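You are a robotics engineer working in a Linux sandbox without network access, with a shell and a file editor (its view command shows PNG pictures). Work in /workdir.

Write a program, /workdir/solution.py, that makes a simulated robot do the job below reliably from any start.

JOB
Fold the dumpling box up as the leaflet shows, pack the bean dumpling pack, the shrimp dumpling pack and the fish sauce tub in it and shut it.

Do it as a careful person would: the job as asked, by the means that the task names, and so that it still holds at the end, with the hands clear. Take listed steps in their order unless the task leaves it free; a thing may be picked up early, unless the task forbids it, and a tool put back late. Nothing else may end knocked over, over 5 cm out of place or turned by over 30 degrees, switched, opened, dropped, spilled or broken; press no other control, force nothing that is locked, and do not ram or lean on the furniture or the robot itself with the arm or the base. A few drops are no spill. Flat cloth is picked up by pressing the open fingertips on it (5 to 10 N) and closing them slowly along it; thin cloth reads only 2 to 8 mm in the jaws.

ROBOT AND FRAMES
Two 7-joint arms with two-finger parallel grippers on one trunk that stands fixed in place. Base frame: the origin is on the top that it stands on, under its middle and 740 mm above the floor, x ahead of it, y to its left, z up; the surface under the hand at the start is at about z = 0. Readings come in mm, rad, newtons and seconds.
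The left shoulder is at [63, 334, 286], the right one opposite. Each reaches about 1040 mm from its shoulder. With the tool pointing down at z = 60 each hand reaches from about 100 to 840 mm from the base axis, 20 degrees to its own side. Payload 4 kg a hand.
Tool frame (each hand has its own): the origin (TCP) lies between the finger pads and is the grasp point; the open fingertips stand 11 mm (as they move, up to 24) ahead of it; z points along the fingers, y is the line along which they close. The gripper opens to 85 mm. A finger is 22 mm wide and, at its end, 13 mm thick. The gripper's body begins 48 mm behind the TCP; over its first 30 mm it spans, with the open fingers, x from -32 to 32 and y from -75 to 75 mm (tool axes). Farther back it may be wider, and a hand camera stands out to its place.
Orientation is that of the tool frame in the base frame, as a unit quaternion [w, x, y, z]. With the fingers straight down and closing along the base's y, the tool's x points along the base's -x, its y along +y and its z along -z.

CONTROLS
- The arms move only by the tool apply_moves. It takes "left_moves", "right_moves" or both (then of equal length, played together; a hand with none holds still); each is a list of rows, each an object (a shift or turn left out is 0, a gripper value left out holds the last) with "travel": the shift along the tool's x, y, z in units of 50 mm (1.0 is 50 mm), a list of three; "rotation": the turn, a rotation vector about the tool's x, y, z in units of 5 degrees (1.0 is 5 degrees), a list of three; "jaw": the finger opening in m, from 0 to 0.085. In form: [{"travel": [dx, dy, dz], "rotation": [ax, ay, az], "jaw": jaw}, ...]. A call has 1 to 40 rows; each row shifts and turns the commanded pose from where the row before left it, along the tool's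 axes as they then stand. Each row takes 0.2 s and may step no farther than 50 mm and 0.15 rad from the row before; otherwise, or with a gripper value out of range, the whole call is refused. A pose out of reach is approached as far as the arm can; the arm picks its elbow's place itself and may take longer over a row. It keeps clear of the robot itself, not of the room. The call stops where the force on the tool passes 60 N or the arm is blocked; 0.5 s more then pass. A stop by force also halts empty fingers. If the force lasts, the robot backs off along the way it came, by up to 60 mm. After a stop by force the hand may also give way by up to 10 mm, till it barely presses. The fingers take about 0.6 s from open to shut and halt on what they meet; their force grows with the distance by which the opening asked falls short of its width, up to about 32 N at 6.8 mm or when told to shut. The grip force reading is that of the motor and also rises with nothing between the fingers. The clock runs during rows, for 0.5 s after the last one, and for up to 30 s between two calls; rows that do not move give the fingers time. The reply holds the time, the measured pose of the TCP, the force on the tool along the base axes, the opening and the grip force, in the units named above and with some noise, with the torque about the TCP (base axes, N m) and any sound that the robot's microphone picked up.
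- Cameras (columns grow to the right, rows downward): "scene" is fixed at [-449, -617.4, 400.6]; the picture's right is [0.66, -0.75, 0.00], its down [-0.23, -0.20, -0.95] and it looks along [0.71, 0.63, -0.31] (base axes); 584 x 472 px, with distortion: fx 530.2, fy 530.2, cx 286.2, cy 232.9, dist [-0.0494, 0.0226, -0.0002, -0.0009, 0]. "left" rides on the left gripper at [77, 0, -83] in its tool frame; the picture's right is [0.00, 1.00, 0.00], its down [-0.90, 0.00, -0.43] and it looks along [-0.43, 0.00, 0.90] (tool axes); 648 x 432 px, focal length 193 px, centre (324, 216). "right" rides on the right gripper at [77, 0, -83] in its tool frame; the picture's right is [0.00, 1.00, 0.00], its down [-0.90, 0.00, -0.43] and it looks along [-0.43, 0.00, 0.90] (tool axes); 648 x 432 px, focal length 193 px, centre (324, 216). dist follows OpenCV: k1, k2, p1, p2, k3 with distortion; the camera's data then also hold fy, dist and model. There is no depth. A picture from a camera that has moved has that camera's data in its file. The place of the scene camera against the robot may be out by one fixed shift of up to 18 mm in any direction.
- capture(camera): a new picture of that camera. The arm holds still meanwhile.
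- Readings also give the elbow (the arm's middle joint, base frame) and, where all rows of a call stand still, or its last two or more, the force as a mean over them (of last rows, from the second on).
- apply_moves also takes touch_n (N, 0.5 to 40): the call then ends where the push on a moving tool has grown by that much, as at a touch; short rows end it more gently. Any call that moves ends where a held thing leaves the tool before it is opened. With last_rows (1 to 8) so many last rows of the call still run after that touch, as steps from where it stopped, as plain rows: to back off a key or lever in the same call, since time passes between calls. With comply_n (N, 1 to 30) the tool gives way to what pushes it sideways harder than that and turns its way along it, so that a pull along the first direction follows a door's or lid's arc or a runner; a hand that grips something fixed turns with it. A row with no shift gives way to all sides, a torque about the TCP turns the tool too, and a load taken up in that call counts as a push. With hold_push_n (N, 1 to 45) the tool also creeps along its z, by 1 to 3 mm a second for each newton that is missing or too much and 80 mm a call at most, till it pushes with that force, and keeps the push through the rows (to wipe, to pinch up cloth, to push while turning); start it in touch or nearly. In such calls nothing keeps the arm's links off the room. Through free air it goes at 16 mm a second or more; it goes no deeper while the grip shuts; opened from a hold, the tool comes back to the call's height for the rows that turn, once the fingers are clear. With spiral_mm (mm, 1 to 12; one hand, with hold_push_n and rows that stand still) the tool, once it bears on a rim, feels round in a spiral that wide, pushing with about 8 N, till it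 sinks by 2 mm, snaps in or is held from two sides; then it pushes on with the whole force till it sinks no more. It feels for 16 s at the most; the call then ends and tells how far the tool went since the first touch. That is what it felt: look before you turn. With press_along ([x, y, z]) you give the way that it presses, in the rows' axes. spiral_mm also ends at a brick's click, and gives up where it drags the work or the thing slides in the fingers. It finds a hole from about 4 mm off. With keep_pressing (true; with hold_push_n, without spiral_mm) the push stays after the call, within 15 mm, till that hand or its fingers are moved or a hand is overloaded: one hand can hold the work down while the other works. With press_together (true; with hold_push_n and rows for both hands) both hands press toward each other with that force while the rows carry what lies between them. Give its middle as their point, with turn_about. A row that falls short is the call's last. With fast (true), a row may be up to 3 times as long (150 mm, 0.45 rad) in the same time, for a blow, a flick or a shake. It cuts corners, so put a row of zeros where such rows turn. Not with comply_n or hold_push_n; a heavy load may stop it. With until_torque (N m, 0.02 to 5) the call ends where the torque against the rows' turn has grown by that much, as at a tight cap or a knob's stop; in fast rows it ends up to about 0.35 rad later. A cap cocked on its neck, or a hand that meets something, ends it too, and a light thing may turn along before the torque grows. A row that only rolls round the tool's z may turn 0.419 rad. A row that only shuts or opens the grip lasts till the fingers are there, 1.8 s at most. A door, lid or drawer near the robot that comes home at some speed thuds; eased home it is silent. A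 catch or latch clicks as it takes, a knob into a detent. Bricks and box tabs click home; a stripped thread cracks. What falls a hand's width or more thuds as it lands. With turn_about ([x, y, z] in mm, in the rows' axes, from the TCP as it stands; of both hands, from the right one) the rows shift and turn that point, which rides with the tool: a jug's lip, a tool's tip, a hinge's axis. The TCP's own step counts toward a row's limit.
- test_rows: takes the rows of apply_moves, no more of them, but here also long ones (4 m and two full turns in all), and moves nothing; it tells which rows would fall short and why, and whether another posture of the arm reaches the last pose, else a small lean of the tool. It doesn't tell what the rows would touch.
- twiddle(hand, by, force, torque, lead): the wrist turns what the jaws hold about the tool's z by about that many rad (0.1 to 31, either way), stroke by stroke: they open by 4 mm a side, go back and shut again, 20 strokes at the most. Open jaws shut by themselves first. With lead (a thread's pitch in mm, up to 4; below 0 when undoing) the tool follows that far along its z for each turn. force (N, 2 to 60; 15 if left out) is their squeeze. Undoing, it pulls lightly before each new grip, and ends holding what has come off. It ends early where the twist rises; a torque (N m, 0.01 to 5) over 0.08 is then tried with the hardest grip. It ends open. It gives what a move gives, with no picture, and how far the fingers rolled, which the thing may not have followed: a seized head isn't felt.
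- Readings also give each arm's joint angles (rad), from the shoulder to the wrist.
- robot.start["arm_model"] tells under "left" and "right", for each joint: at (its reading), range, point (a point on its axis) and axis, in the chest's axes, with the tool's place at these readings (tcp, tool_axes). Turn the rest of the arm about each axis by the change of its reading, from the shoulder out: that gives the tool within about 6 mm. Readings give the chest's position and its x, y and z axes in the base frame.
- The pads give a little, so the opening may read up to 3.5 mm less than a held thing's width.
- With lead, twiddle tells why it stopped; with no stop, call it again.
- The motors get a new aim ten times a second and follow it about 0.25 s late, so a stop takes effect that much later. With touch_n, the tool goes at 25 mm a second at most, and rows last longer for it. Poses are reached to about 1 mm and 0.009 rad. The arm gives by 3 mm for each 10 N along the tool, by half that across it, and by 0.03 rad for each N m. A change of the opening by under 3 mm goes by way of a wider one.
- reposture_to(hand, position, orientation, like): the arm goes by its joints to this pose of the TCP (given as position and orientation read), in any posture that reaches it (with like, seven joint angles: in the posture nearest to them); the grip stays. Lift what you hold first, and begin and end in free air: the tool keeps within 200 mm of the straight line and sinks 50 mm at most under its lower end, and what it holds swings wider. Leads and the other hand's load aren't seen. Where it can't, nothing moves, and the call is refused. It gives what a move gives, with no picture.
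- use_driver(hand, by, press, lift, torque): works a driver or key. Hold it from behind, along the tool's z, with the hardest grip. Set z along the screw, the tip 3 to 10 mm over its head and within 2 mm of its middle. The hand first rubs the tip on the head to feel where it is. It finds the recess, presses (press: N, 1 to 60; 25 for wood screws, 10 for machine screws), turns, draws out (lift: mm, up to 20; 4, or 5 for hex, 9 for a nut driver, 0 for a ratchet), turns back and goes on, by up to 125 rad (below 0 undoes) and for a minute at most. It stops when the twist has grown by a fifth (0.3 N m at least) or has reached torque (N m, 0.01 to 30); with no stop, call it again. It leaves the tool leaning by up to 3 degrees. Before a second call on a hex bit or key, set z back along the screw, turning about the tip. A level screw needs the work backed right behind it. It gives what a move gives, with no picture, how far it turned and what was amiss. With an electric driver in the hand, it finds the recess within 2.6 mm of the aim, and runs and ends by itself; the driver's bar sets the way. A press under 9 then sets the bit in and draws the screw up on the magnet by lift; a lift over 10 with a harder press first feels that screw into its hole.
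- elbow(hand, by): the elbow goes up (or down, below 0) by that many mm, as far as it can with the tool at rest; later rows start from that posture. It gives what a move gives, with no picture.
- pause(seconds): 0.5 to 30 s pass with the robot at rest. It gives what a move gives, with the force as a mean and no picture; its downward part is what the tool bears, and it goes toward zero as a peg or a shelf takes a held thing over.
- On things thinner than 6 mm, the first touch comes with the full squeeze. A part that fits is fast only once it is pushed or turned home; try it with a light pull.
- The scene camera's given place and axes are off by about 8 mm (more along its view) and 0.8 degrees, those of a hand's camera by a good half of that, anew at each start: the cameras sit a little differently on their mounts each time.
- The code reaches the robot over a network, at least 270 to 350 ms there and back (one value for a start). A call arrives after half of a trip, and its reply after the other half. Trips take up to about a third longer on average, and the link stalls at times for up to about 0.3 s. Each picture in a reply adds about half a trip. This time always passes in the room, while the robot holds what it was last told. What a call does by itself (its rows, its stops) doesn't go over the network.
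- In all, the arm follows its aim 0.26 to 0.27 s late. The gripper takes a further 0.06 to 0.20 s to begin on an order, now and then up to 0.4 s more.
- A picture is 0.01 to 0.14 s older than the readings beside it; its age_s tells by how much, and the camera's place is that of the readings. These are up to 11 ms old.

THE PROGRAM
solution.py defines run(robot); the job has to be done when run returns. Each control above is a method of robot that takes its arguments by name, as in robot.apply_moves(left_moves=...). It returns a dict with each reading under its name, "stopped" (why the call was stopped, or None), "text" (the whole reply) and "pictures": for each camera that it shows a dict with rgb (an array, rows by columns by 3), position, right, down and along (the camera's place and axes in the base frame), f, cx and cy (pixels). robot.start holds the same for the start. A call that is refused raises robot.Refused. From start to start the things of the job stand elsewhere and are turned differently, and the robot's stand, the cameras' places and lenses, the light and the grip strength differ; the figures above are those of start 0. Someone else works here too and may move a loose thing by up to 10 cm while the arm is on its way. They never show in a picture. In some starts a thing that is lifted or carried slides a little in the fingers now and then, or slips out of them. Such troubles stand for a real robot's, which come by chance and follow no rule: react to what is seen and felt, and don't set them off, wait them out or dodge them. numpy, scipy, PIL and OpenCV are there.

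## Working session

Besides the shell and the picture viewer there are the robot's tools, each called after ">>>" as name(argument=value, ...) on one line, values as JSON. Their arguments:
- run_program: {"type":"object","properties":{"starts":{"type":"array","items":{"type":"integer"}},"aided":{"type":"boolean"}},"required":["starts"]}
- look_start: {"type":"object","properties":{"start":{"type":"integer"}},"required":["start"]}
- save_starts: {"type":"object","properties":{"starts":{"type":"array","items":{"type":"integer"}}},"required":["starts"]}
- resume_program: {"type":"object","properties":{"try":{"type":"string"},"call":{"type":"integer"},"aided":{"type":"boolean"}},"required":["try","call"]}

Start 0 reads:
clock: 0.0
left_position: [374.1, 40.0, 254.3]
left_orientation: [0.0, 0.0, 1.0, 0.0]
left_wrist_force: [-0.6, -0.5, 1.0]
left_wrist_torque: [-0.02, 0.0, -0.01]
left_finger_gap: 85.2
left_grasp_force: 0.1
left_joint angles: [0.627, 0.339, -0.161, 1.625, 0.058, 1.182, 2.344]
left_elbow: [176.1, 253.6, 684.0]
right_position: [354.0, -293.3, 337.9]
right_orientation: [0.0, 0.0, 1.0, 0.0]
right_wrist_force: [0.5, -0.1, 0.1]
right_wrist_torque: [-0.01, -0.01, 0.02]
right_finger_gap: 85.6
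right_grasp_force: 0.1
right_joint angles: [1.948, -0.569, 1.166, 1.815, 0.518, 1.573, 2.295]
right_elbow: [150.7, -534.8, 641.8]
chest position: [-0.1, -0.2, 285.6]
chest axes: [[1.0, 0.0, 0.0], [0.0, 1.0, 0.0], [0.0, 0.0, 1.0]]
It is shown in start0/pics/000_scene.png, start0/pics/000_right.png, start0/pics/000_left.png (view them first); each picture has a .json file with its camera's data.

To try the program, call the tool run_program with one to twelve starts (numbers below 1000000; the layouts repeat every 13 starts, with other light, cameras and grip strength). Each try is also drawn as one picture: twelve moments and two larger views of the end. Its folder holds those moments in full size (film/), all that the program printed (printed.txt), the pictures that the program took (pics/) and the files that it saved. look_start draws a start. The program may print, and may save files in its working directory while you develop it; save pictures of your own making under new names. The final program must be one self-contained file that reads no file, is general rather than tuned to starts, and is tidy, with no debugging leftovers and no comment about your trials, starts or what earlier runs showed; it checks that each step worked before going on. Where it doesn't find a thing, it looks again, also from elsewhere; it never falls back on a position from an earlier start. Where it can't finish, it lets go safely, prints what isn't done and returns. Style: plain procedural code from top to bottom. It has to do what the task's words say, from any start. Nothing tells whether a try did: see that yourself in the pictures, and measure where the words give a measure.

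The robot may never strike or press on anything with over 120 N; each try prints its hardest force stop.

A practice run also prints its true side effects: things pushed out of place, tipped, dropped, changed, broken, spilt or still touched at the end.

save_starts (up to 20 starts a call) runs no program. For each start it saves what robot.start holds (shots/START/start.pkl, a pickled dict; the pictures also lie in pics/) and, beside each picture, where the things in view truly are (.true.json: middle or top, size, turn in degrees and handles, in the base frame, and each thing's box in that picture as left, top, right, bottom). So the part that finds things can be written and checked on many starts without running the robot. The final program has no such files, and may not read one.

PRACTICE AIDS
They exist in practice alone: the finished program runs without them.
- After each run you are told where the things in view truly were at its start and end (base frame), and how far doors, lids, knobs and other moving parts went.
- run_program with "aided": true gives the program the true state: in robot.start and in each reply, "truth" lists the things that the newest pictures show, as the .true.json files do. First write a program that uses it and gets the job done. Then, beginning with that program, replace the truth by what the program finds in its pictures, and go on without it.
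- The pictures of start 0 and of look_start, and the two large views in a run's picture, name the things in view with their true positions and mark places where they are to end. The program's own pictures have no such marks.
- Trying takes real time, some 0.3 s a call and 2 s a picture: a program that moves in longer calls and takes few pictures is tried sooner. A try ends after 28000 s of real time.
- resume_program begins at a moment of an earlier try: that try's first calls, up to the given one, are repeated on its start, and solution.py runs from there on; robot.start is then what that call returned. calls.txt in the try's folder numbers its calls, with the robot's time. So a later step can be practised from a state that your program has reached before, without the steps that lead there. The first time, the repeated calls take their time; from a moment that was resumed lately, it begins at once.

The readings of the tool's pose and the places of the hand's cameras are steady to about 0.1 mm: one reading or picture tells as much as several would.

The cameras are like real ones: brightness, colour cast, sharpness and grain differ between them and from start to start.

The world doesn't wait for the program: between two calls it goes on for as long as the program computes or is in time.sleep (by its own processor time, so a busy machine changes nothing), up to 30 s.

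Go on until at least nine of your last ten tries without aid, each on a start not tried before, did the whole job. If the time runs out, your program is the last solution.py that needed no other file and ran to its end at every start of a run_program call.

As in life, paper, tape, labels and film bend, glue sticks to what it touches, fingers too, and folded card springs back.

```bash
cd /workdir; ls -laR . | head -50; cat start0/pics/*.json; nproc; free -g; python3 -c "import cv2, numpy, scipy; print(cv2.__version__, numpy.__version__, scipy.__version__)"
```

```text
.:
total 16
drwxr-xr-x  4 agent agent 4096 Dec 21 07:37 .
drwxr-xr-x 22 root  root  4096 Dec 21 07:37 ..
drwxr-xr-x  2 agent agent 4096 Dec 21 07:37 pics
drwxr-xr-x  3 agent agent 4096 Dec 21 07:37 start0

./pics:
total 8
drwxr-xr-x 2 agent agent 4096 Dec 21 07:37 .
drwxr-xr-x 4 agent agent 4096 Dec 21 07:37 ..

./start0:
total 12
drwxr-xr-x 3 agent agent 4096 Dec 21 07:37 .
drwxr-xr-x 4 agent agent 4096 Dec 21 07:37 ..
drwxr-xr-x 2 agent agent 4096 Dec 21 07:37 pics

./start0/pics:
total 1080
drwxr-xr-x 2 agent agent   4096 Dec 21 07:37 .
drwxr-xr-x 3 agent agent   4096 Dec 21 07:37 ..
-rw-r--r-- 1 agent agent    184 Jan  1  1970 000_left.json
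-rw-r--r-- 1 agent agent 365571 Jan  1  1970 000_left.png
-rw-r--r-- 1 agent agent    185 Jan  1  1970 000_right.json
-rw-r--r-- 1 agent agent 369519 Jan  1  1970 000_right.png
-rw-r--r-- 1 agent agent    276 Jan  1  1970 000_scene.json
-rw-r--r-- 1 agent agent 342956 Jan  1  1970 000_scene.png
{"position": [297.0, 40.2, 337.5], "right": [-0.001, 1.0, -0.0], "down": [0.9029, 0.0009, 0.43], "along": [0.43, 0.0004, -0.9029], "f": 193.1, "cx": 324.0, "cy": 216.0, "age_s": 0.094}{"position": [276.2, -293.1, 421.1], "right": [-0.001, 1.0, 0.0], "down": [0.9029, 0.0009, 0.43], "along": [0.43, 0.0005, -0.9029], "f": 193.1, "cx": 324.0, "cy": 216.0, "age_s": 0.092}{"position": [-449.0, -617.4, 400.6], "right": [0.6643, -0.7474, 0.0], "down": [-0.2303, -0.2047, -0.9514], "along": [0.7111, 0.632, -0.3081], "f": 530.2, "cx": 286.2, "cy": 232.9, "fy": 530.2, "dist": [-0.0494, 0.0226, -0.0002, -0.0009, 0], "model": "radial", "age_s": 0.105}2
               total        used        free      shared  buff/cache   available
Mem:               3           0           3           0           0           3
Swap:              0           0           0
4.12.0 2.3.5 1.16.1
```

View /workdir/start0/pics/000_scene.png

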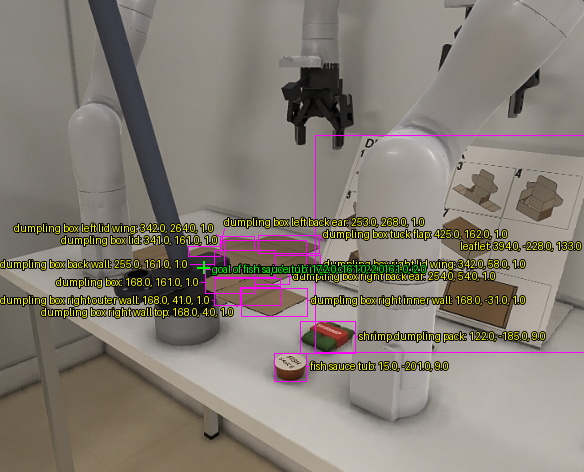

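View /workdir/start0/pics/000_left.png

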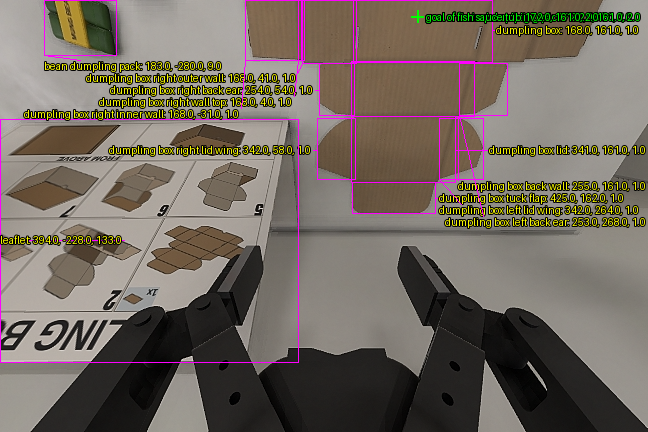

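View /workdir/start0/pics/000_right.png

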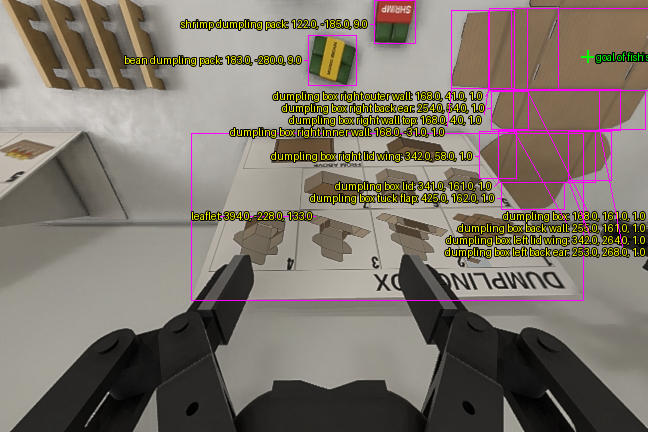

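>>> save_starts(starts=[0,1,2,3,4,5,6,7,8,9,10,11,12])

```text
shots/0: start.pkl, pics/000_scene.true.json, pics/000_right.true.json, pics/000_left.true.json
shots/1: start.pkl, pics/000_scene.true.json, pics/000_right.true.json, pics/000_left.true.json
shots/2: start.pkl, pics/000_scene.true.json, pics/000_right.true.json, pics/000_left.true.json
shots/3: start.pkl, pics/000_scene.true.json, pics/000_right.true.json, pics/000_left.true.json
shots/4: start.pkl, pics/000_scene.true.json, pics/000_right.true.json, pics/000_left.true.json
shots/5: start.pkl, pics/000_scene.true.json, pics/000_right.true.json, pics/000_left.true.json
shots/6: start.pkl, pics/000_scene.true.json, pics/000_right.true.json, pics/000_left.true.json
shots/7: start.pkl, pics/000_scene.true.json, pics/000_right.true.json, pics/000_left.true.json
shots/8: start.pkl, pics/000_scene.true.json, pics/000_right.true.json, pics/000_left.true.json
shots/9: start.pkl, pics/000_scene.true.json, pics/000_right.true.json, pics/000_left.true.json
shots/10: start.pkl, pics/000_scene.true.json, pics/000_right.true.json, pics/000_left.true.json
shots/11: start.pkl, pics/000_scene.true.json, pics/000_right.true.json, pics/000_left.true.json
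shots/12: start.pkl, pics/000_scene.true.json, pics/000_right.true.json, pics/000_left.true.json
```

```bash
cd /workdir; ls -R shots/0; cat shots/0/pics/000_scene.true.json; echo; cat shots/0/pics/000_left.true.json; echo; python3 -c "
import pickle
s=pickle.load(open('shots/0/start.pkl','rb'))
for k,v in s.items():
    if k=='pictures':
        for c,p in v.items(): print(c,{kk:(vv.shape if kk=='rgb' else vv) for kk,vv in p.items()})
    else: print(k,v)
"
```

```text
shots/0:
pics
start.pkl

shots/0/pics:
000_left.json
000_left.png
000_left.true.json
000_right.json
000_right.png
000_right.true.json
000_scene.json
000_scene.png
000_scene.true.json
{"time_s": 0.0, "things": [{"name": "dumpling box", "centre": [168.0, 161.0, 1.0], "size": [171.0, 107.0, 2.0], "yaw": -90.0, "tilt": 0, "foot_top_z": [0.0, 2.0], "box": [205, 269, 254, 293]}, {"name": "bean dumpling pack", "centre": [183.0, -280.0, 9.0], "size": [70.0, 54.0, 18.0], "yaw": 75.0, "tilt": 0, "foot_top_z": [0.0, 18.0]}, {"name": "dumpling box inside", "top": [172.0, 161.0, 2.0], "size": [132.0, 81.0], "yaw": -90.0}, {"name": "shrimp dumpling pack", "centre": [122.0, -185.0, 9.0], "size": [70.0, 54.0, 18.0], "yaw": 179.0, "tilt": 0, "foot_top_z": [0.0, 18.0], "box": [300, 321, 355, 353]}, {"name": "fish sauce tub", "centre": [15.0, -201.0, 9.0], "size": [44.0, 44.0, 18.0], "yaw": -102.0, "tilt": 0, "foot_top_z": [0.0, 18.0], "box": [274, 353, 306, 381]}, {"name": "dumpling box right lid wing", "centre": [342.0, 58.0, 1.0], "handles": [[352.0, 32.0, 1.0]], "moves": "turns", "axis": [-1.0, 0.0, 0.0], "pivot": [341.0, 84.0, 1.0], "now": 0.0, "shut_open": [90.0, 0.0], "box": [275, 255, 320, 269]}, {"name": "leaflet", "centre": [394.0, -228.0, 133.0], "size": [420.0, 193.0, 265.0], "yaw": -89.0, "tilt": 0, "foot_top_z":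 [0.0, 265.0], "box": [315, 135, 588, 352]}, {"name": "dumpling box right back ear", "centre": [254.0, 54.0, 1.0], "handles": [[250.0, 36.0, 1.0]], "moves": "turns", "axis": [-1.0, 0.0, 0.0], "pivot": [256.0, 78.0, 1.0], "now": 0.0, "shut_open": [90.0, 0.0], "box": [254, 268, 289, 284]}, {"name": "dumpling box lid", "centre": [341.0, 161.0, 1.0], "moves": "turns", "axis": [0.0, -1.0, 0.0], "pivot": [289.0, 161.0, 1.0], "now": -0.0, "shut_open": [90.0, 0.0], "box": [224, 240, 306, 267]}, {"name": "dumpling box tuck flap", "centre": [425.0, 162.0, 1.0], "handles": [[448.0, 162.0, 1.0]], "moves": "turns", "axis": [0.0, -1.0, 0.0], "pivot": [394.0, 162.0, 1.0], "now": -0.0, "shut_open": [90.0, 0.0], "box": [258, 235, 319, 253]}, {"name": "dumpling box back wall", "centre": [255.0, 161.0, 1.0], "moves": "turns", "axis": [0.0, -1.0, 0.0], "pivot": [221.0, 161.0, 1.0], "now": -0.0, "shut_open": [90.0, 0.0], "box": [214, 250, 275, 277]}, {"name": "dumpling box right outer wall", "centre": [168.0, 41.0, 1.0], "moves": "turns", "axis": [-1.0, 0.0, 0.0], "pivot": [168.0, 75.0, 1.0], "now": -0.0, "shut_open": [90.0, 0.0], "box": [214, 278, 280, 305]}, {"name": "dumpling box right wall top", "centre": [168.0, 4.0, 1.0], "moves": "turns", "axis": [-1.0, 0.0, 0.0], "pivot": [168.0, 7.0, 1.0], "now": 0.0, "shut_open": [90.0, 0.0], "box": [240, 287, 280, 305]}, {"name": "dumpling box right inner wall", "centre": [168.0, -31.0, 1.0], "handles": [[168.0, -57.0, 1.0]], "moves": "turns", "axis": [-1.0, 0.0, 0.0], "pivot": [168.0, 2.0, 1.0], "now": 0.0, "shut_open": [90.0, 0.0], "box": [241, 288, 307, 316]}, {"name": "dumpling box left lid wing", "centre": [342.0, 264.0, 1.0], "handles": [[351.0, 291.0, 1.0]], "moves": "turns", "axis": [1.0, 0.0, 0.0], "pivot": [340.0, 239.0, 1.0], "now": 0.0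, "shut_open": [90.0, 0.0], "box": [220, 236, 254, 250]}, {"name": "dumpling box left back ear", "centre": [253.0, 268.0, 1.0], "handles": [[249.0, 286.0, 1.0]], "moves": "turns", "axis": [1.0, 0.0, 0.0], "pivot": [255.0, 244.0, 1.0], "now": 0.0, "shut_open": [90.0, 0.0], "box": [188, 246, 220, 256]}]}
{"time_s": 0.0, "things": [{"name": "dumpling box", "centre": [168.0, 161.0, 1.0], "size": [171.0, 107.0, 2.0], "yaw": -90.0, "tilt": 0, "foot_top_z": [0.0, 2.0], "box": [353, 0, 492, 62]}, {"name": "bean dumpling pack", "centre": [183.0, -280.0, 9.0], "size": [70.0, 54.0, 18.0], "yaw": 75.0, "tilt": 0, "foot_top_z": [0.0, 18.0], "box": [44, 0, 116, 55]}, {"name": "dumpling box inside", "top": [172.0, 161.0, 2.0], "size": [132.0, 81.0], "yaw": -90.0}, {"name": "shrimp dumpling pack", "centre": [122.0, -185.0, 9.0], "size": [70.0, 54.0, 18.0], "yaw": 179.0, "tilt": 0, "foot_top_z": [0.0, 18.0]}, {"name": "fish sauce tub", "centre": [15.0, -201.0, 9.0], "size": [44.0, 44.0, 18.0], "yaw": -102.0, "tilt": 0, "foot_top_z": [0.0, 18.0]}, {"name": "dumpling box right lid wing", "centre": [342.0, 58.0, 1.0], "handles": [[352.0, 32.0, 1.0]], "moves": "turns", "axis": [-1.0, 0.0, 0.0], "pivot": [341.0, 84.0, 1.0], "now": 0.0, "shut_open": [90.0, 0.0], "box": [317, 118, 355, 179]}, {"name": "leaflet", "centre": [394.0, -228.0, 133.0], "size": [420.0, 193.0, 265.0], "yaw": -89.0, "tilt": 0, "foot_top_z": [0.0, 265.0], "box": [0, 119, 298, 362]}, {"name": "dumpling box right back ear", "centre": [254.0, 54.0, 1.0], "handles": [[250.0, 36.0, 1.0]], "moves": "turns", "axis": [-1.0, 0.0, 0.0], "pivot": [256.0, 78.0, 1.0], "now": 0.0, "shut_open": [90.0, 0.0], "box": [319, 63, 354, 115]}, {"name": "dumpling box lid", "centre": [341.0, 161.0, 1.0], "moves": "turns", "axis": [0.0, -1.0, 0.0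], "pivot": [289.0, 161.0, 1.0], "now": -0.0, "shut_open": [90.0, 0.0], "box": [351, 116, 455, 182]}, {"name": "dumpling box tuck flap", "centre": [425.0, 162.0, 1.0], "handles": [[448.0, 162.0, 1.0]], "moves": "turns", "axis": [0.0, -1.0, 0.0], "pivot": [394.0, 162.0, 1.0], "now": -0.0, "shut_open": [90.0, 0.0], "box": [352, 182, 435, 213]}, {"name": "dumpling box back wall", "centre": [255.0, 161.0, 1.0], "moves": "turns", "axis": [0.0, -1.0, 0.0], "pivot": [221.0, 161.0, 1.0], "now": -0.0, "shut_open": [90.0, 0.0], "box": [351, 61, 474, 116]}, {"name": "dumpling box right outer wall", "centre": [168.0, 41.0, 1.0], "moves": "turns", "axis": [-1.0, 0.0, 0.0], "pivot": [168.0, 75.0, 1.0], "now": -0.0, "shut_open": [90.0, 0.0], "box": [302, 0, 356, 63]}, {"name": "dumpling box right wall top", "centre": [168.0, 4.0, 1.0], "moves": "turns", "axis": [-1.0, 0.0, 0.0], "pivot": [168.0, 7.0, 1.0], "now": 0.0, "shut_open": [90.0, 0.0], "box": [298, 0, 304, 60]}, {"name": "dumpling box right inner wall", "centre": [168.0, -31.0, 1.0], "handles": [[168.0, -57.0, 1.0]], "moves": "turns", "axis": [-1.0, 0.0, 0.0], "pivot": [168.0, 2.0, 1.0], "now": 0.0, "shut_open": [90.0, 0.0], "box": [245, 0, 301, 60]}, {"name": "dumpling box left lid wing", "centre": [342.0, 264.0, 1.0], "handles": [[351.0, 291.0, 1.0]], "moves": "turns", "axis": [1.0, 0.0, 0.0], "pivot": [340.0, 239.0, 1.0], "now": 0.0, "shut_open": [90.0, 0.0], "box": [439, 118, 483, 179]}, {"name": "dumpling box left back ear", "centre": [253.0, 268.0, 1.0], "handles": [[249.0, 286.0, 1.0]], "moves": "turns", "axis": [1.0, 0.0, 0.0], "pivot": [255.0, 244.0, 1.0], "now": 0.0, "shut_open": [90.0, 0.0], "box": [459, 63, 507, 115]}]}
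stopped None
text clock: 0.0
left_position: [374.1, 40.0, 254.3]
left_orientation: [0.0, 0.0, 1.0, 0.0]
left_wrist_force: [-0.6, -0.5, 1.0]
left_wrist_torque: [-0.02, 0.0, -0.01]
left_finger_gap: 85.2
left_grasp_force: 0.1
left_joint angles: [0.627, 0.339, -0.161, 1.625, 0.058, 1.182, 2.344]
left_elbow: [176.1, 253.6, 684.0]
right_position: [354.0, -293.3, 337.9]
right_orientation: [0.0, 0.0, 1.0, 0.0]
right_wrist_force: [0.5, -0.1, 0.1]
right_wrist_torque: [-0.01, -0.01, 0.02]
right_finger_gap: 85.6
right_grasp_force: 0.1
right_joint angles: [1.948, -0.569, 1.166, 1.815, 0.518, 1.573, 2.295]
right_elbow: [150.7, -534.8, 641.8]
chest position: [-0.1, -0.2, 285.6]
chest axes: [[1.0, 0.0, 0.0], [0.0, 1.0, 0.0], [0.0, 0.0, 1.0]]
clock 0.0
left_position [374.1, 40.0, 254.3]
left_orientation [0.0, 0.0, 1.0, 0.0]
left_wrist_force [-0.6, -0.5, 1.0]
left_wrist_torque [-0.02, 0.0, -0.01]
left_finger_gap 85.2
left_grasp_force 0.1
left_joint angles [0.627, 0.339, -0.161, 1.625, 0.058, 1.182, 2.344]
left_elbow [176.1, 253.6, 684.0]
right_position [354.0, -293.3, 337.9]
right_orientation [0.0, 0.0, 1.0, 0.0]
right_wrist_force [0.5, -0.1, 0.1]
right_wrist_torque [-0.01, -0.01, 0.02]
right_finger_gap 85.6
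right_grasp_force 0.1
right_joint angles [1.948, -0.569, 1.166, 1.815, 0.518, 1.573, 2.295]
right_elbow [150.7, -534.8, 641.8]
chest position [-0.1, -0.2, 285.6]
chest axes [[1.0, 0.0, 0.0], [0.0, 1.0, 0.0], [0.0, 0.0, 1.0]]
scene {'position': array([-449. , -617.4,  400.6]), 'right': array([ 0.6643, -0.7474,  0.    ]), 'down': array([-0.2303, -0.2047, -0.9514]), 'along': array([ 0.7111,  0.632 , -0.3081]), 'f': 530.2, 'cx': 286.2, 'cy': 232.9, 'fy': 530.2, 'dist': array([-0.0494,  0.0226, -0.0002, -0.0009,  0.    ]), 'model': 'radial', 'age_s': 0.105, 'rgb': (472, 584, 3)}
right {'position': array([ 276.2, -293.1,  421.1]), 'right': array([-0.001,  1.   ,  0.   ]), 'down': array([9.029e-01, 9.000e-04, 4.300e-01]), 'along': array([ 4.300e-01,  5.000e-04, -9.029e-01]), 'f': 193.1, 'cx': 324.0, 'cy': 216.0, 'age_s': 0.092, 'rgb': (432, 648, 3)}
left {'position': array([297. ,  40.2, 337.5]), 'right': array([-0.001,  1.   , -0.   ]), 'down': array([9.029e-01, 9.000e-04, 4.300e-01]), 'along': array([ 4.300e-01,  4.000e-04, -9.029e-01]), 'f': 193.1, 'cx': 324.0, 'cy': 216.0, 'age_s': 0.094, 'rgb': (432, 648, 3)}
arm_model {'left': {'at': [0.62588, 0.33894, -0.1597, 1.6256, 0.05725, 1.18159, 2.3431], 'range': [[-3.05433, 3.05433], [-2.19911, 2.19911], [-3.05433, 3.05433], [0.03491, 2.53073], [-3.05433, 3.05433], [-2.04204, 2.04204], [-3.05433, 3.05433]], 'point': [[60.0, 330.0, -128.3], [63.1, 334.4, 0.0], [123.6, 298.6, 198.5], [175.8, 253.0, 397.2], [305.9, 110.4, 318.5], [374.2, 40.1, 278.3], [374.1, 39.9, 110.8]], 'axis': [[0.0, 0.0, -1.0], [0.5858, 0.8105, 0.0], [0.2694, -0.1947, 0.9431], [0.6999, 0.7123, -0.0529], [0.6457, -0.6627, -0.3794], [0.7162, 0.6979, 0.0], [0.0001, 0.0, -1.0]], 'slides': [False, False, False, False, False, False, False], 'tcp': [374.1, 39.9, -31.2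], 'tool_axes': [[-1.0, -0.0001, -0.0001], [-0.0001, 1.0, 0.0], [0.0001, 0.0, -1.0]]}, 'right': {'at': [1.94849, -0.5688, 1.16553, 1.81479, 0.51819, 1.57307, 2.29458], 'range': [[-3.05433, 3.05433], [-2.19911, 2.19911], [-3.05433, 3.05433], [0.03491, 2.53073], [-3.05433, 3.05433], [-2.04204, 2.04204], [-3.05433, 3.05433]], 'point': [[60.0, -330.0, -128.3], [65.0, -328.0, 0.0], [112.7, -431.0, 177.3], [150.4, -532.7, 357.7], [284.2, -372.8, 361.4], [354.2, -293.3, 361.6], [354.1, -293.2, 194.2]], 'axis': [[0.0, 0.0, 1.0], [-0.9295, -0.3688, 0.0], [-0.1987, 0.5007, -0.8425], [-0.652, 0.5743, 0.495], [-0.662, -0.7495, -0.0025], [-0.7495, 0.662, -0.0002], [-0.0003, 0.0, 1.0]], 'slides': [False, False, False, False, False, False, False], 'tcp': [354.1, -293.2, 52.1], 'tool_axes': [[-1.0, -0.0003, -0.0003], [-0.0003, 1.0, 0.0], [0.0003, 0.0, -1.0]]}}
```

```bash
cd /workdir; mkdir -p tmp; python3 -c "
import cv2,numpy as np
for cam,n in (('scene',0),('left',0),('right',0)):
    ims=[cv2.imread(f'shots/{s}/pics/000_{cam}.png') for s in range(12)]
    for s,im in enumerate(ims): cv2.putText(im,str(s),(5,25),0,0.9,(0,0,255),2)
    ims=[cv2.resize(i,ims[0].shape[1::-1]) for i in ims]
    for k in range(2):
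        g=np.vstack([np.hstack(ims[6*k+3*r:6*k+3*r+3]) for r in range(2)])
        cv2.imwrite(f'tmp/{cam}_{k}.png',g)
"
python3 - <<'E'
import json,pickle
for s in range(13):
    T={}
    for c in ('scene','left','right'):
        for t in json.load(open(f'/workdir/shots/{s}/pics/000_{c}.true.json'))['things']: T[t['name']]=t
    st=pickle.load(open(f'/workdir/shots/{s}/start.pkl','rb'))
    print(s,st['left_position'],st['right_position'],st['chest position'],st['pictures']['scene']['position'], [ (p['rgb'].shape,p['f']) for p in st['pictures'].values()])
    for n,t in T.items():
        if 'size' in t: print('   ',n,t.get('centre',t.get('top')),t['size'],t['yaw'])
E
```

```text
0 [374.1, 40.0, 254.3] [354.0, -293.3, 337.9] [-0.1, -0.2, 285.6] [-449.  -617.4  400.6] [((472, 584, 3), 530.2), ((432, 648, 3), 193.1), ((432, 648, 3), 193.1)]
    dumpling box [168.0, 161.0, 1.0] [171.0, 107.0, 2.0] -90.0
    bean dumpling pack [183.0, -280.0, 9.0] [70.0, 54.0, 18.0] 75.0
    dumpling box inside [172.0, 161.0, 2.0] [132.0, 81.0] -90.0
    shrimp dumpling pack [122.0, -185.0, 9.0] [70.0, 54.0, 18.0] 179.0
    fish sauce tub [15.0, -201.0, 9.0] [44.0, 44.0, 18.0] -102.0
    leaflet [394.0, -228.0, 133.0] [420.0, 193.0, 265.0] -89.0
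1 [426.6, 172.0, 271.3] [404.3, -219.7, 341.2] [0.2, 0.0, 285.6] [-358.7 -488.2  702. ] [((472, 584, 3), 457.6), ((432, 648, 3), 193.1), ((432, 648, 3), 193.1)]
    dumpling box [123.0, 165.0, 1.0] [171.0, 107.0, 2.0] -99.0
    bean dumpling pack [178.0, -255.0, 9.0] [70.0, 54.0, 18.0] 60.0
    dumpling box inside [127.0, 164.0, 2.0] [132.0, 81.0] -99.0
    shrimp dumpling pack [78.0, -226.0, 9.0] [70.0, 54.0, 18.0] 120.0
    fish sauce tub [164.0, -104.0, 9.0] [44.0, 44.0, 18.0] -105.0
    leaflet [355.0, -289.0, 133.0] [420.0, 193.0, 265.0] -95.0
2 [322.7, 193.7, 286.2] [361.1, -106.0, 340.9] [-0.1, 0.0, 285.8] [-224.4 -501.7  794.5] [((472, 584, 3), 552.4), ((432, 648, 3), 193.1), ((432, 648, 3), 193.1)]
    dumpling box [70.0, 164.0, 1.0] [171.0, 107.0, 2.0] -109.0
    bean dumpling pack [114.0, -64.0, 9.0] [70.0, 54.0, 18.0] -71.0
    dumpling box inside [74.0, 163.0, 2.0] [132.0, 81.0] -109.0
    shrimp dumpling pack [121.0, -166.0, 9.0] [70.0, 54.0, 18.0] -157.0
    fish sauce tub [9.0, -230.0, 9.0] [44.0, 44.0, 18.0] -99.0
    leaflet [343.0, -206.0, 133.0] [420.0, 193.0, 265.0] -90.0
3 [421.1, 464.5, 290.0] [376.0, 11.6, 281.9] [0.0, 0.1, 285.6] [-725.9 -853.8 1304.5] [((472, 584, 3), 607.1), ((432, 648, 3), 193.1), ((432, 648, 3), 193.1)]
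    dumpling box [93.0, 164.0, 1.0] [171.0, 107.0, 2.0] -108.0
    bean dumpling pack [168.0, -77.0, 9.0] [70.0, 54.0, 18.0] 36.0
    shrimp dumpling pack [79.0, -206.0, 9.0] [70.0, 54.0, 18.0] -174.0
    fish sauce tub [215.0, 63.0, 11.0] [44.0, 44.0, 18.0] 164.0
    leaflet [371.0, -208.0, 133.0] [420.0, 193.0, 265.0] -92.0
4 [373.1, 47.3, 332.3] [322.8, -327.8, 259.4] [-0.1, -0.1, 285.7] [-610.8  763.6 1439.2] [((472, 584, 3), 607.1), ((432, 648, 3), 193.1), ((432, 648, 3), 193.1)]
    dumpling box [51.0, 160.0, 1.0] [171.0, 107.0, 2.0] -54.0
    bean dumpling pack [43.0, -212.0, 9.0] [70.0, 54.0, 18.0] 77.0
    dumpling box inside [54.0, 162.0, 2.0] [132.0, 81.0] -54.0
    shrimp dumpling pack [182.0, -133.0, 9.0] [70.0, 54.0, 18.0] -177.0
    fish sauce tub [148.0, -301.0, 9.0] [44.0, 44.0, 18.0] 4.0
    leaflet [362.0, -221.0, 133.0] [420.0, 193.0, 265.0] -85.0
    cross slat [169.0, -641.0, 15.0] [110.0, 10.0, 30.0] 0.0
5 [372.1, 55.5, 270.3] [380.3, -258.4, 329.3] [0.0, 0.1, 285.7] [-366.  -489.4  710.4] [((472, 584, 3), 508.4), ((432, 648, 3), 193.1), ((432, 648, 3), 193.1)]
    dumpling box [178.0, 130.0, 1.0] [171.0, 107.0, 2.0] -75.0
    bean dumpling pack [21.0, -162.0, 9.0] [70.0, 54.0, 18.0] 168.0
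    dumpling box inside [181.0, 131.0, 2.0] [132.0, 81.0] -75.0
    shrimp dumpling pack [146.0, -169.0, 9.0] [70.0, 54.0, 18.0] 118.0
    fish sauce tub [162.0, -319.0, 9.0] [44.0, 44.0, 18.0] 122.0
    leaflet [379.0, -280.0, 133.0] [420.0, 193.0, 265.0] -95.0
6 [360.8, 106.5, 341.1] [390.1, -243.3, 341.4] [0.2, -0.1, 285.8] [-546.8 -796.   756.2] [((472, 584, 3), 607.1), ((432, 648, 3), 193.1), ((432, 648, 3), 193.1)]
    dumpling box [188.0, 171.0, 1.0] [171.0, 107.0, 2.0] -80.0
    bean dumpling pack [177.0, -291.0, 9.0] [70.0, 54.0, 18.0] 169.0
    dumpling box inside [191.0, 172.0, 2.0] [132.0, 81.0] -80.0
    shrimp dumpling pack [179.0, -102.0, 9.0] [70.0, 54.0, 18.0] 48.0
    fish sauce tub [183.0, -201.0, 9.0] [44.0, 44.0, 18.0] 3.0
    leaflet [380.0, -280.0, 133.0] [420.0, 193.0, 265.0] -92.0
7 [428.1, 167.8, 292.2] [430.2, -162.4, 312.1] [0.0, -0.1, 285.7] [-310.3 -439.9  829.8] [((472, 584, 3), 459.8), ((432, 648, 3), 193.1), ((432, 648, 3), 193.1)]
    dumpling box [93.0, 166.0, 1.0] [171.0, 107.0, 2.0] -87.0
    bean dumpling pack [34.0, -218.0, 9.0] [70.0, 54.0, 18.0] 121.0
    dumpling box inside [97.0, 166.0, 2.0] [132.0, 81.0] -87.0
    shrimp dumpling pack [172.0, -230.0, 9.0] [70.0, 54.0, 18.0] -20.0
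    fish sauce tub [198.0, -25.0, 9.0] [44.0, 44.0, 18.0] -121.0
    leaflet [355.0, -297.0, 133.0] [420.0, 193.0, 265.0] -93.0
8 [406.8, 214.4, 341.1] [430.1, -163.0, 333.3] [-0.3, 0.0, 286.0] [-383.6 -518.4 1150.7] [((472, 584, 3), 607.1), ((432, 648, 3), 193.1), ((432, 648, 3), 193.1)]
    dumpling box [74.0, 175.0, 1.0] [171.0, 107.0, 2.0] -97.0
    bean dumpling pack [161.0, -211.0, 9.0] [70.0, 54.0, 18.0] 97.0
    shrimp dumpling pack [18.0, -190.0, 9.0] [70.0, 54.0, 18.0] 109.0
    fish sauce tub [140.0, -99.0, 9.0] [44.0, 44.0, 18.0] 84.0
    leaflet [387.0, -250.0, 133.0] [420.0, 193.0, 265.0] -93.0
9 [407.0, 213.6, 341.1] [411.3, -206.1, 341.2] [0.1, 0.1, 285.9] [-543.9 -882.9 1337. ] [((472, 584, 3), 607.1), ((432, 648, 3), 193.1), ((432, 648, 3), 193.1)]
    dumpling box [150.0, 163.0, 1.0] [171.0, 107.0, 2.0] -70.0
    bean dumpling pack [8.0, -183.0, 9.0] [70.0, 54.0, 18.0] -171.0
    dumpling box inside [154.0, 164.0, 2.0] [132.0, 81.0] -70.0
    shrimp dumpling pack [190.0, -103.0, 9.0] [70.0, 54.0, 18.0] 21.0
    fish sauce tub [102.0, -209.0, 9.0] [44.0, 44.0, 18.0] 138.0
    leaflet [370.0, -218.0, 133.0] [420.0, 193.0, 265.0] -92.0
10 [359.0, 112.2, 341.1] [406.3, -215.4, 331.5] [-0.0, 0.1, 285.7] [-594.6 -845.2  769.6] [((472, 584, 3), 607.1), ((432, 648, 3), 193.1), ((432, 648, 3), 193.1)]
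    dumpling box [144.0, 151.0, 1.0] [171.0, 107.0, 2.0] -105.0
    bean dumpling pack [27.0, -220.0, 9.0] [70.0, 54.0, 18.0] -80.0
    dumpling box inside [147.0, 150.0, 2.0] [132.0, 81.0] -105.0
    shrimp dumpling pack [147.0, -188.0, 9.0] [70.0, 54.0, 18.0] 92.0
    fish sauce tub [236.0, -163.0, 9.0] [44.0, 44.0, 18.0] 120.0
    leaflet [397.0, -276.0, 133.0] [420.0, 193.0, 265.0] -90.0
11 [432.6, 329.0, 326.4] [373.3, -47.1, 256.7] [0.0, -0.0, 285.9] [-122.5  -76.5  989.5] [((472, 584, 3), 393.6), ((432, 648, 3), 193.1), ((432, 648, 3), 193.1)]
    dumpling box [188.0, 205.0, 1.0] [171.0, 107.0, 2.0] -79.0
    bean dumpling pack [66.0, -217.0, 9.0] [70.0, 54.0, 18.0] 157.0
    dumpling box inside [192.0, 206.0, 2.0] [132.0, 81.0] -79.0
    shrimp dumpling pack [113.0, -58.0, 9.0] [70.0, 54.0, 18.0] 48.0
    fish sauce tub [206.0, -122.0, 9.0] [44.0, 44.0, 18.0] 9.0
    leaflet [394.0, -143.0, 133.0] [420.0, 193.0, 265.0] -91.0
12 [368.0, 78.7, 329.2] [400.2, -227.2, 341.0] [0.1, -0.0, 285.9] [-354.2 -722.4 1012.1] [((472, 584, 3), 607.1), ((432, 648, 3), 193.1), ((432, 648, 3), 193.1)]
    dumpling box [103.0, 153.0, 1.0] [171.0, 107.0, 2.0] -83.0
    bean dumpling pack [156.0, -285.0, 9.0] [70.0, 54.0, 18.0] -176.0
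    dumpling box inside [107.0, 154.0, 2.0] [132.0, 81.0] -83.0
    shrimp dumpling pack [110.0, -155.0, 9.0] [70.0, 54.0, 18.0] -179.0
    fish sauce tub [203.0, -127.0, 9.0] [44.0, 44.0, 18.0] 0.0
    leaflet [387.0, -228.0, 133.0] [420.0, 193.0, 265.0] -89.0
```

View /workdir/tmp/scene_0.png

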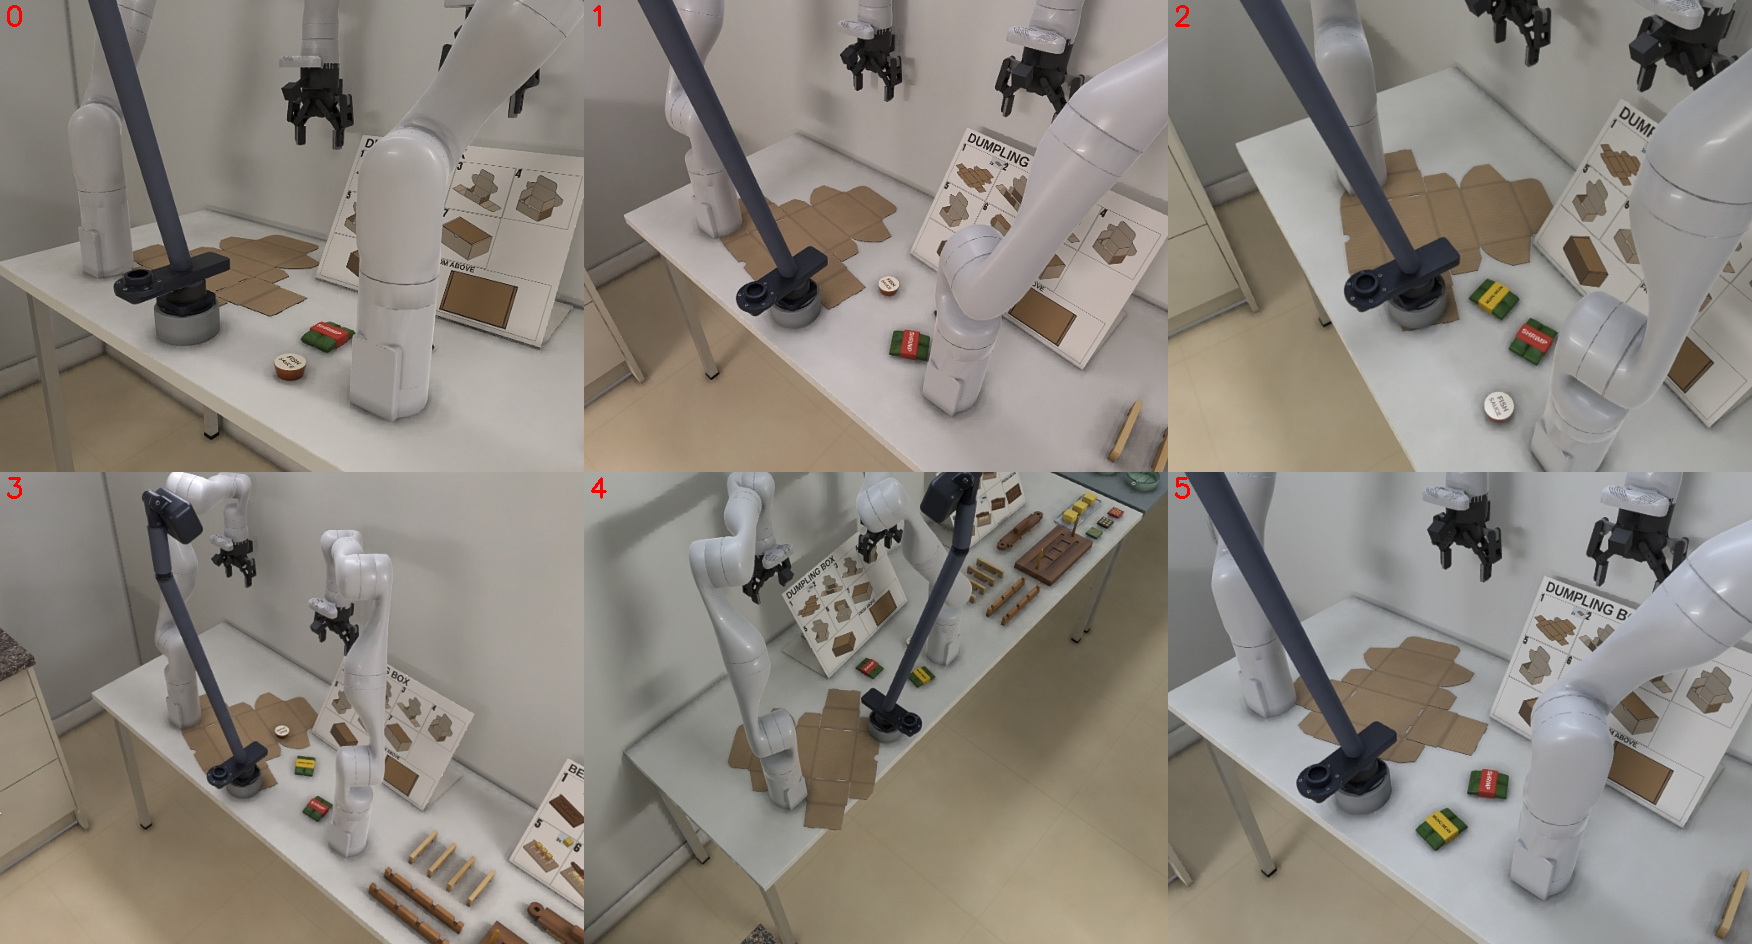

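View /workdir/tmp/left_0.png

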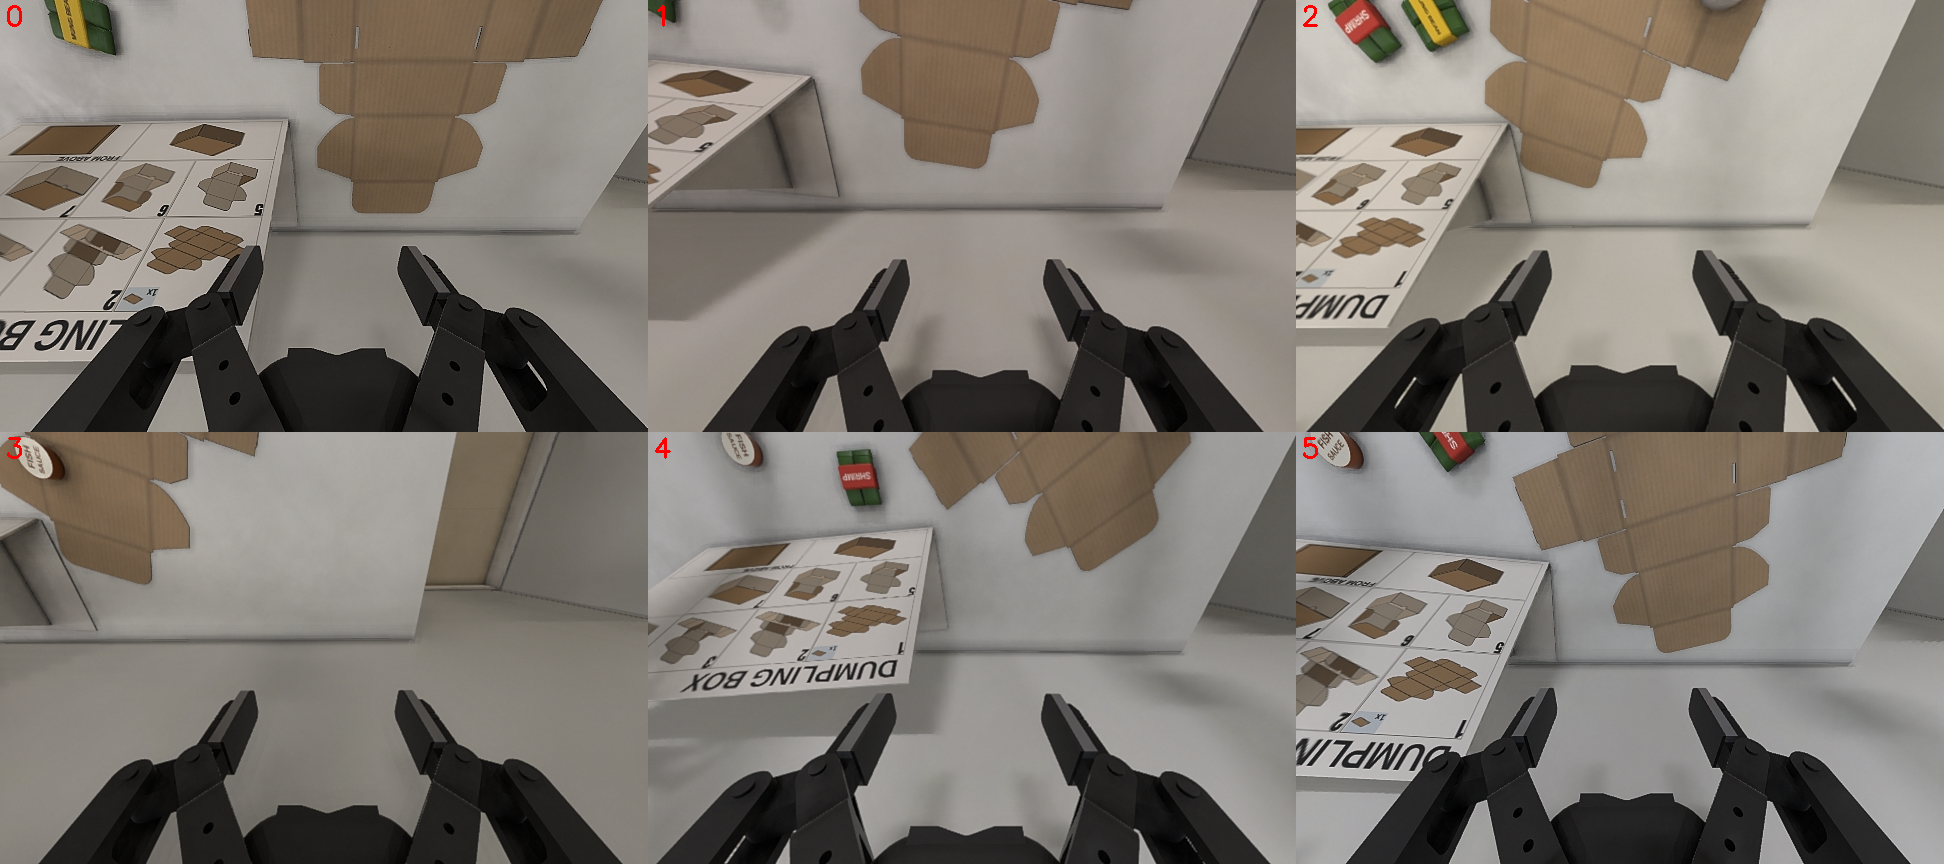

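View /workdir/tmp/scene_1.png

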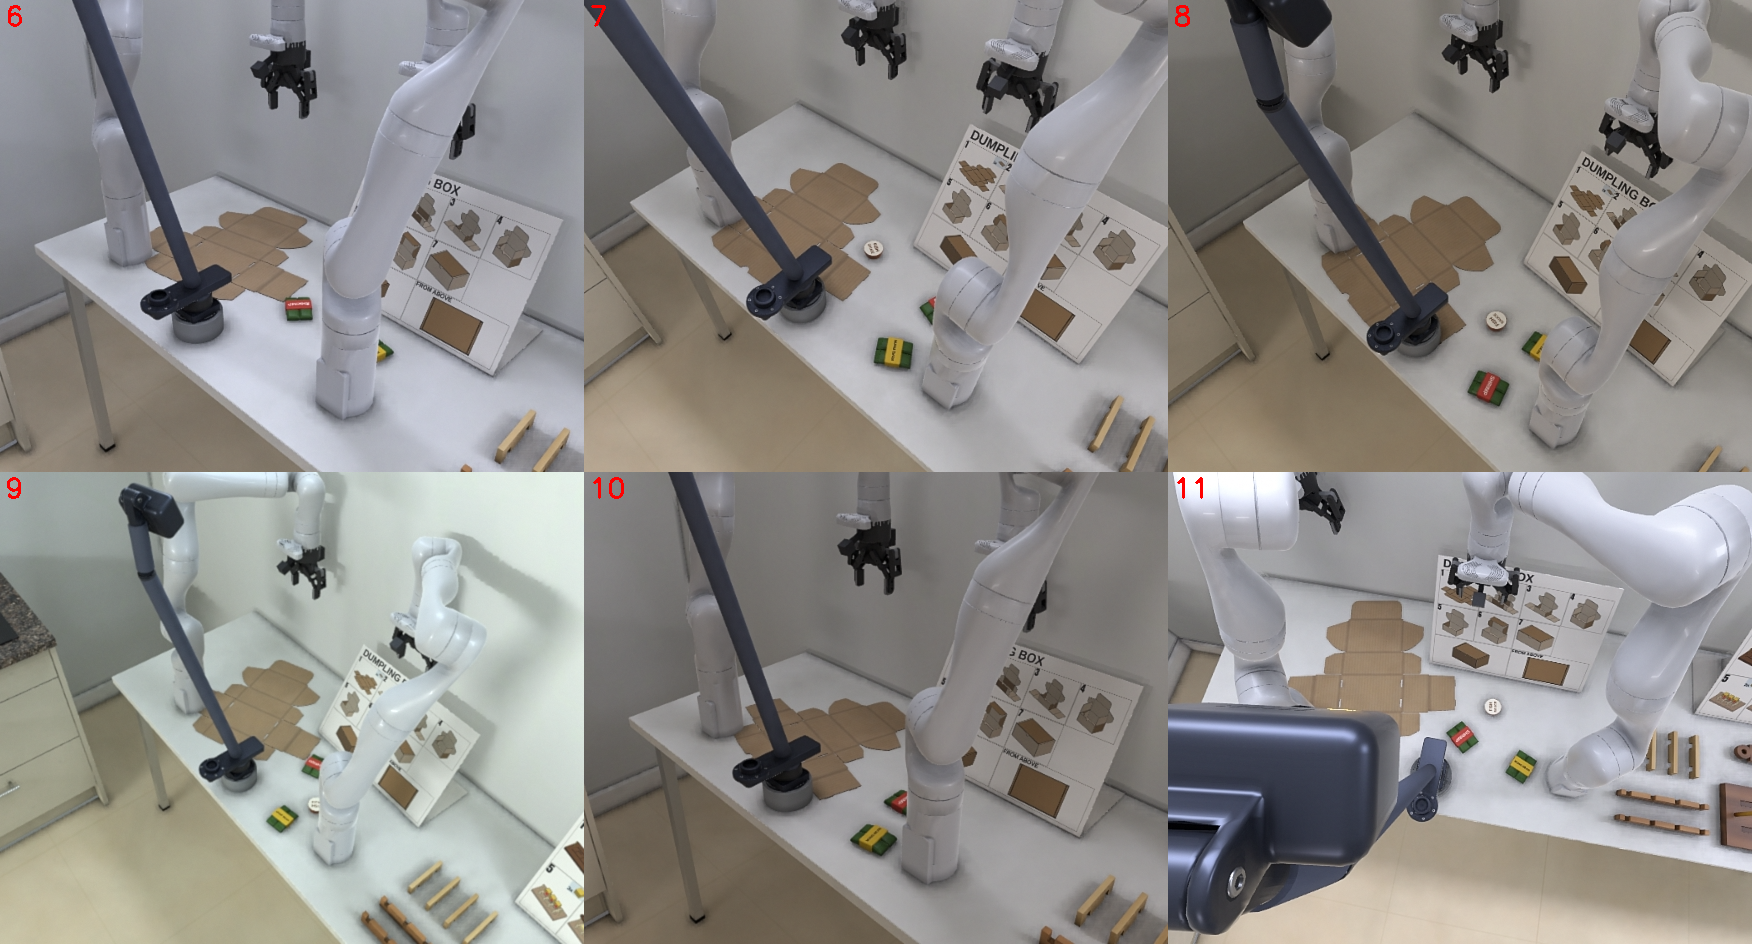

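```bash
cd /workdir; python3 - <<'E'
import json,pickle
T={}
for c in ('scene','left','right'):
    for t in json.load(open(f'/workdir/shots/11/pics/000_{c}.true.json'))['things']: T[t['name']]=t
for n,t in T.items(): print(t)
E
```

```text
{'name': 'dumpling box', 'centre': [188.0, 205.0, 1.0], 'size': [171.0, 107.0, 2.0], 'yaw': -79.0, 'tilt': 0, 'foot_top_z': [0.0, 2.0], 'box': [444, 0, 588, 95]}
{'name': 'bean dumpling pack', 'centre': [66.0, -217.0, 9.0], 'size': [70.0, 54.0, 18.0], 'yaw': 157.0, 'tilt': 0, 'foot_top_z': [0.0, 18.0]}
{'name': 'dumpling box inside', 'top': [192.0, 206.0, 2.0], 'size': [132.0, 81.0], 'yaw': -79.0}
{'name': 'shrimp dumpling pack', 'centre': [113.0, -58.0, 9.0], 'size': [70.0, 54.0, 18.0], 'yaw': 48.0, 'tilt': 0, 'foot_top_z': [0.0, 18.0]}
{'name': 'fish sauce tub', 'centre': [206.0, -122.0, 9.0], 'size': [44.0, 44.0, 18.0], 'yaw': 9.0, 'tilt': 0, 'foot_top_z': [0.0, 18.0], 'box': [250, 24, 285, 68]}
{'name': 'leaflet', 'centre': [394.0, -143.0, 133.0], 'size': [420.0, 193.0, 265.0], 'yaw': -91.0, 'tilt': 0, 'foot_top_z': [0.0, 265.0], 'box': [0, 120, 487, 374]}
{'name': 'dumpling box right inner wall', 'centre': [225.0, 16.0, 1.0], 'handles': [[230.0, -9.0, 1.0]], 'moves': 'turns', 'axis': [-0.98, -0.19, 0.0], 'pivot': [218.0, 49.0, 1.0], 'now': 0.0, 'shut_open': [90.0, 0.0], 'box': [341, 14, 395, 110]}
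{'name': 'dumpling box right back ear', 'centre': [293.0, 116.0, 1.0], 'handles': [[293.0, 98.0, 1.0]], 'moves': 'turns', 'axis': [-0.98, -0.19, 0.0], 'pivot': [291.0, 140.0, 1.0], 'now': 0.0, 'shut_open': [90.0, 0.0], 'box': [411, 96, 446, 143]}
{'name': 'dumpling box right lid wing', 'centre': [379.0, 137.0, 1.0], 'handles': [[394.0, 112.0, 1.0]], 'moves': 'turns', 'axis': [-0.98, -0.19, 0.0], 'pivot': [373.0, 161.0, 1.0], 'now': 0.0, 'shut_open': [90.0, 0.0], 'box': [414, 143, 446, 198]}
{'name': 'dumpling box right wall top', 'centre': [218.0, 51.0, 1.0], 'moves': 'turns', 'axis': [-0.98, -0.19, 0.0], 'pivot': [218.0, 54.0, 1.0], 'now': 0.0, 'shut_open': [90.0, 0.0], 'box': [392, 13, 398, 104]}
{'name': 'dumpling box right outer wall', 'centre': [211.0, 87.0, 1.0], 'moves': 'turns', 'axis': [-0.98, -0.19, 0.0], 'pivot': [205.0, 121.0, 1.0], 'now': -0.0, 'shut_open': [90.0, 0.0], 'box': [395, 0, 450, 105]}
{'name': 'dumpling box tuck flap', 'centre': [441.0, 253.0, 1.0], 'handles': [[464.0, 258.0, 1.0]], 'moves': 'turns', 'axis': [0.19, -0.98, 0.0], 'pivot': [410.0, 248.0, 1.0], 'now': -0.0, 'shut_open': [90.0, 0.0], 'box': [442, 186, 528, 227]}
{'name': 'dumpling box left lid wing', 'centre': [340.0, 339.0, 1.0], 'handles': [[345.0, 367.0, 1.0]], 'moves': 'turns', 'axis': [0.98, 0.19, 0.0], 'pivot': [344.0, 314.0, 1.0], 'now': 0.0, 'shut_open': [90.0, 0.0], 'box': [532, 123, 579, 183]}
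{'name': 'dumpling box lid', 'centre': [359.0, 238.0, 1.0], 'moves': 'turns', 'axis': [0.19, -0.98, 0.0], 'pivot': [308.0, 228.0, 1.0], 'now': -0.0, 'shut_open': [90.0, 0.0], 'box': [441, 122, 548, 201]}
{'name': 'dumpling box left back ear', 'centre': [252.0, 326.0, 1.0], 'handles': [[245.0, 343.0, 1.0]], 'moves': 'turns', 'axis': [0.98, 0.19, 0.0], 'pivot': [259.0, 303.0, 1.0], 'now': 0.0, 'shut_open': [90.0, 0.0], 'box': [553, 63, 603, 120]}
{'name': 'dumpling box back wall', 'centre': [274.0, 221.0, 1.0], 'moves': 'turns', 'axis': [0.19, -0.98, 0.0], 'pivot': [241.0, 215.0, 1.0], 'now': -0.0, 'shut_open': [90.0, 0.0], 'box': [442, 69, 567, 143]}
```

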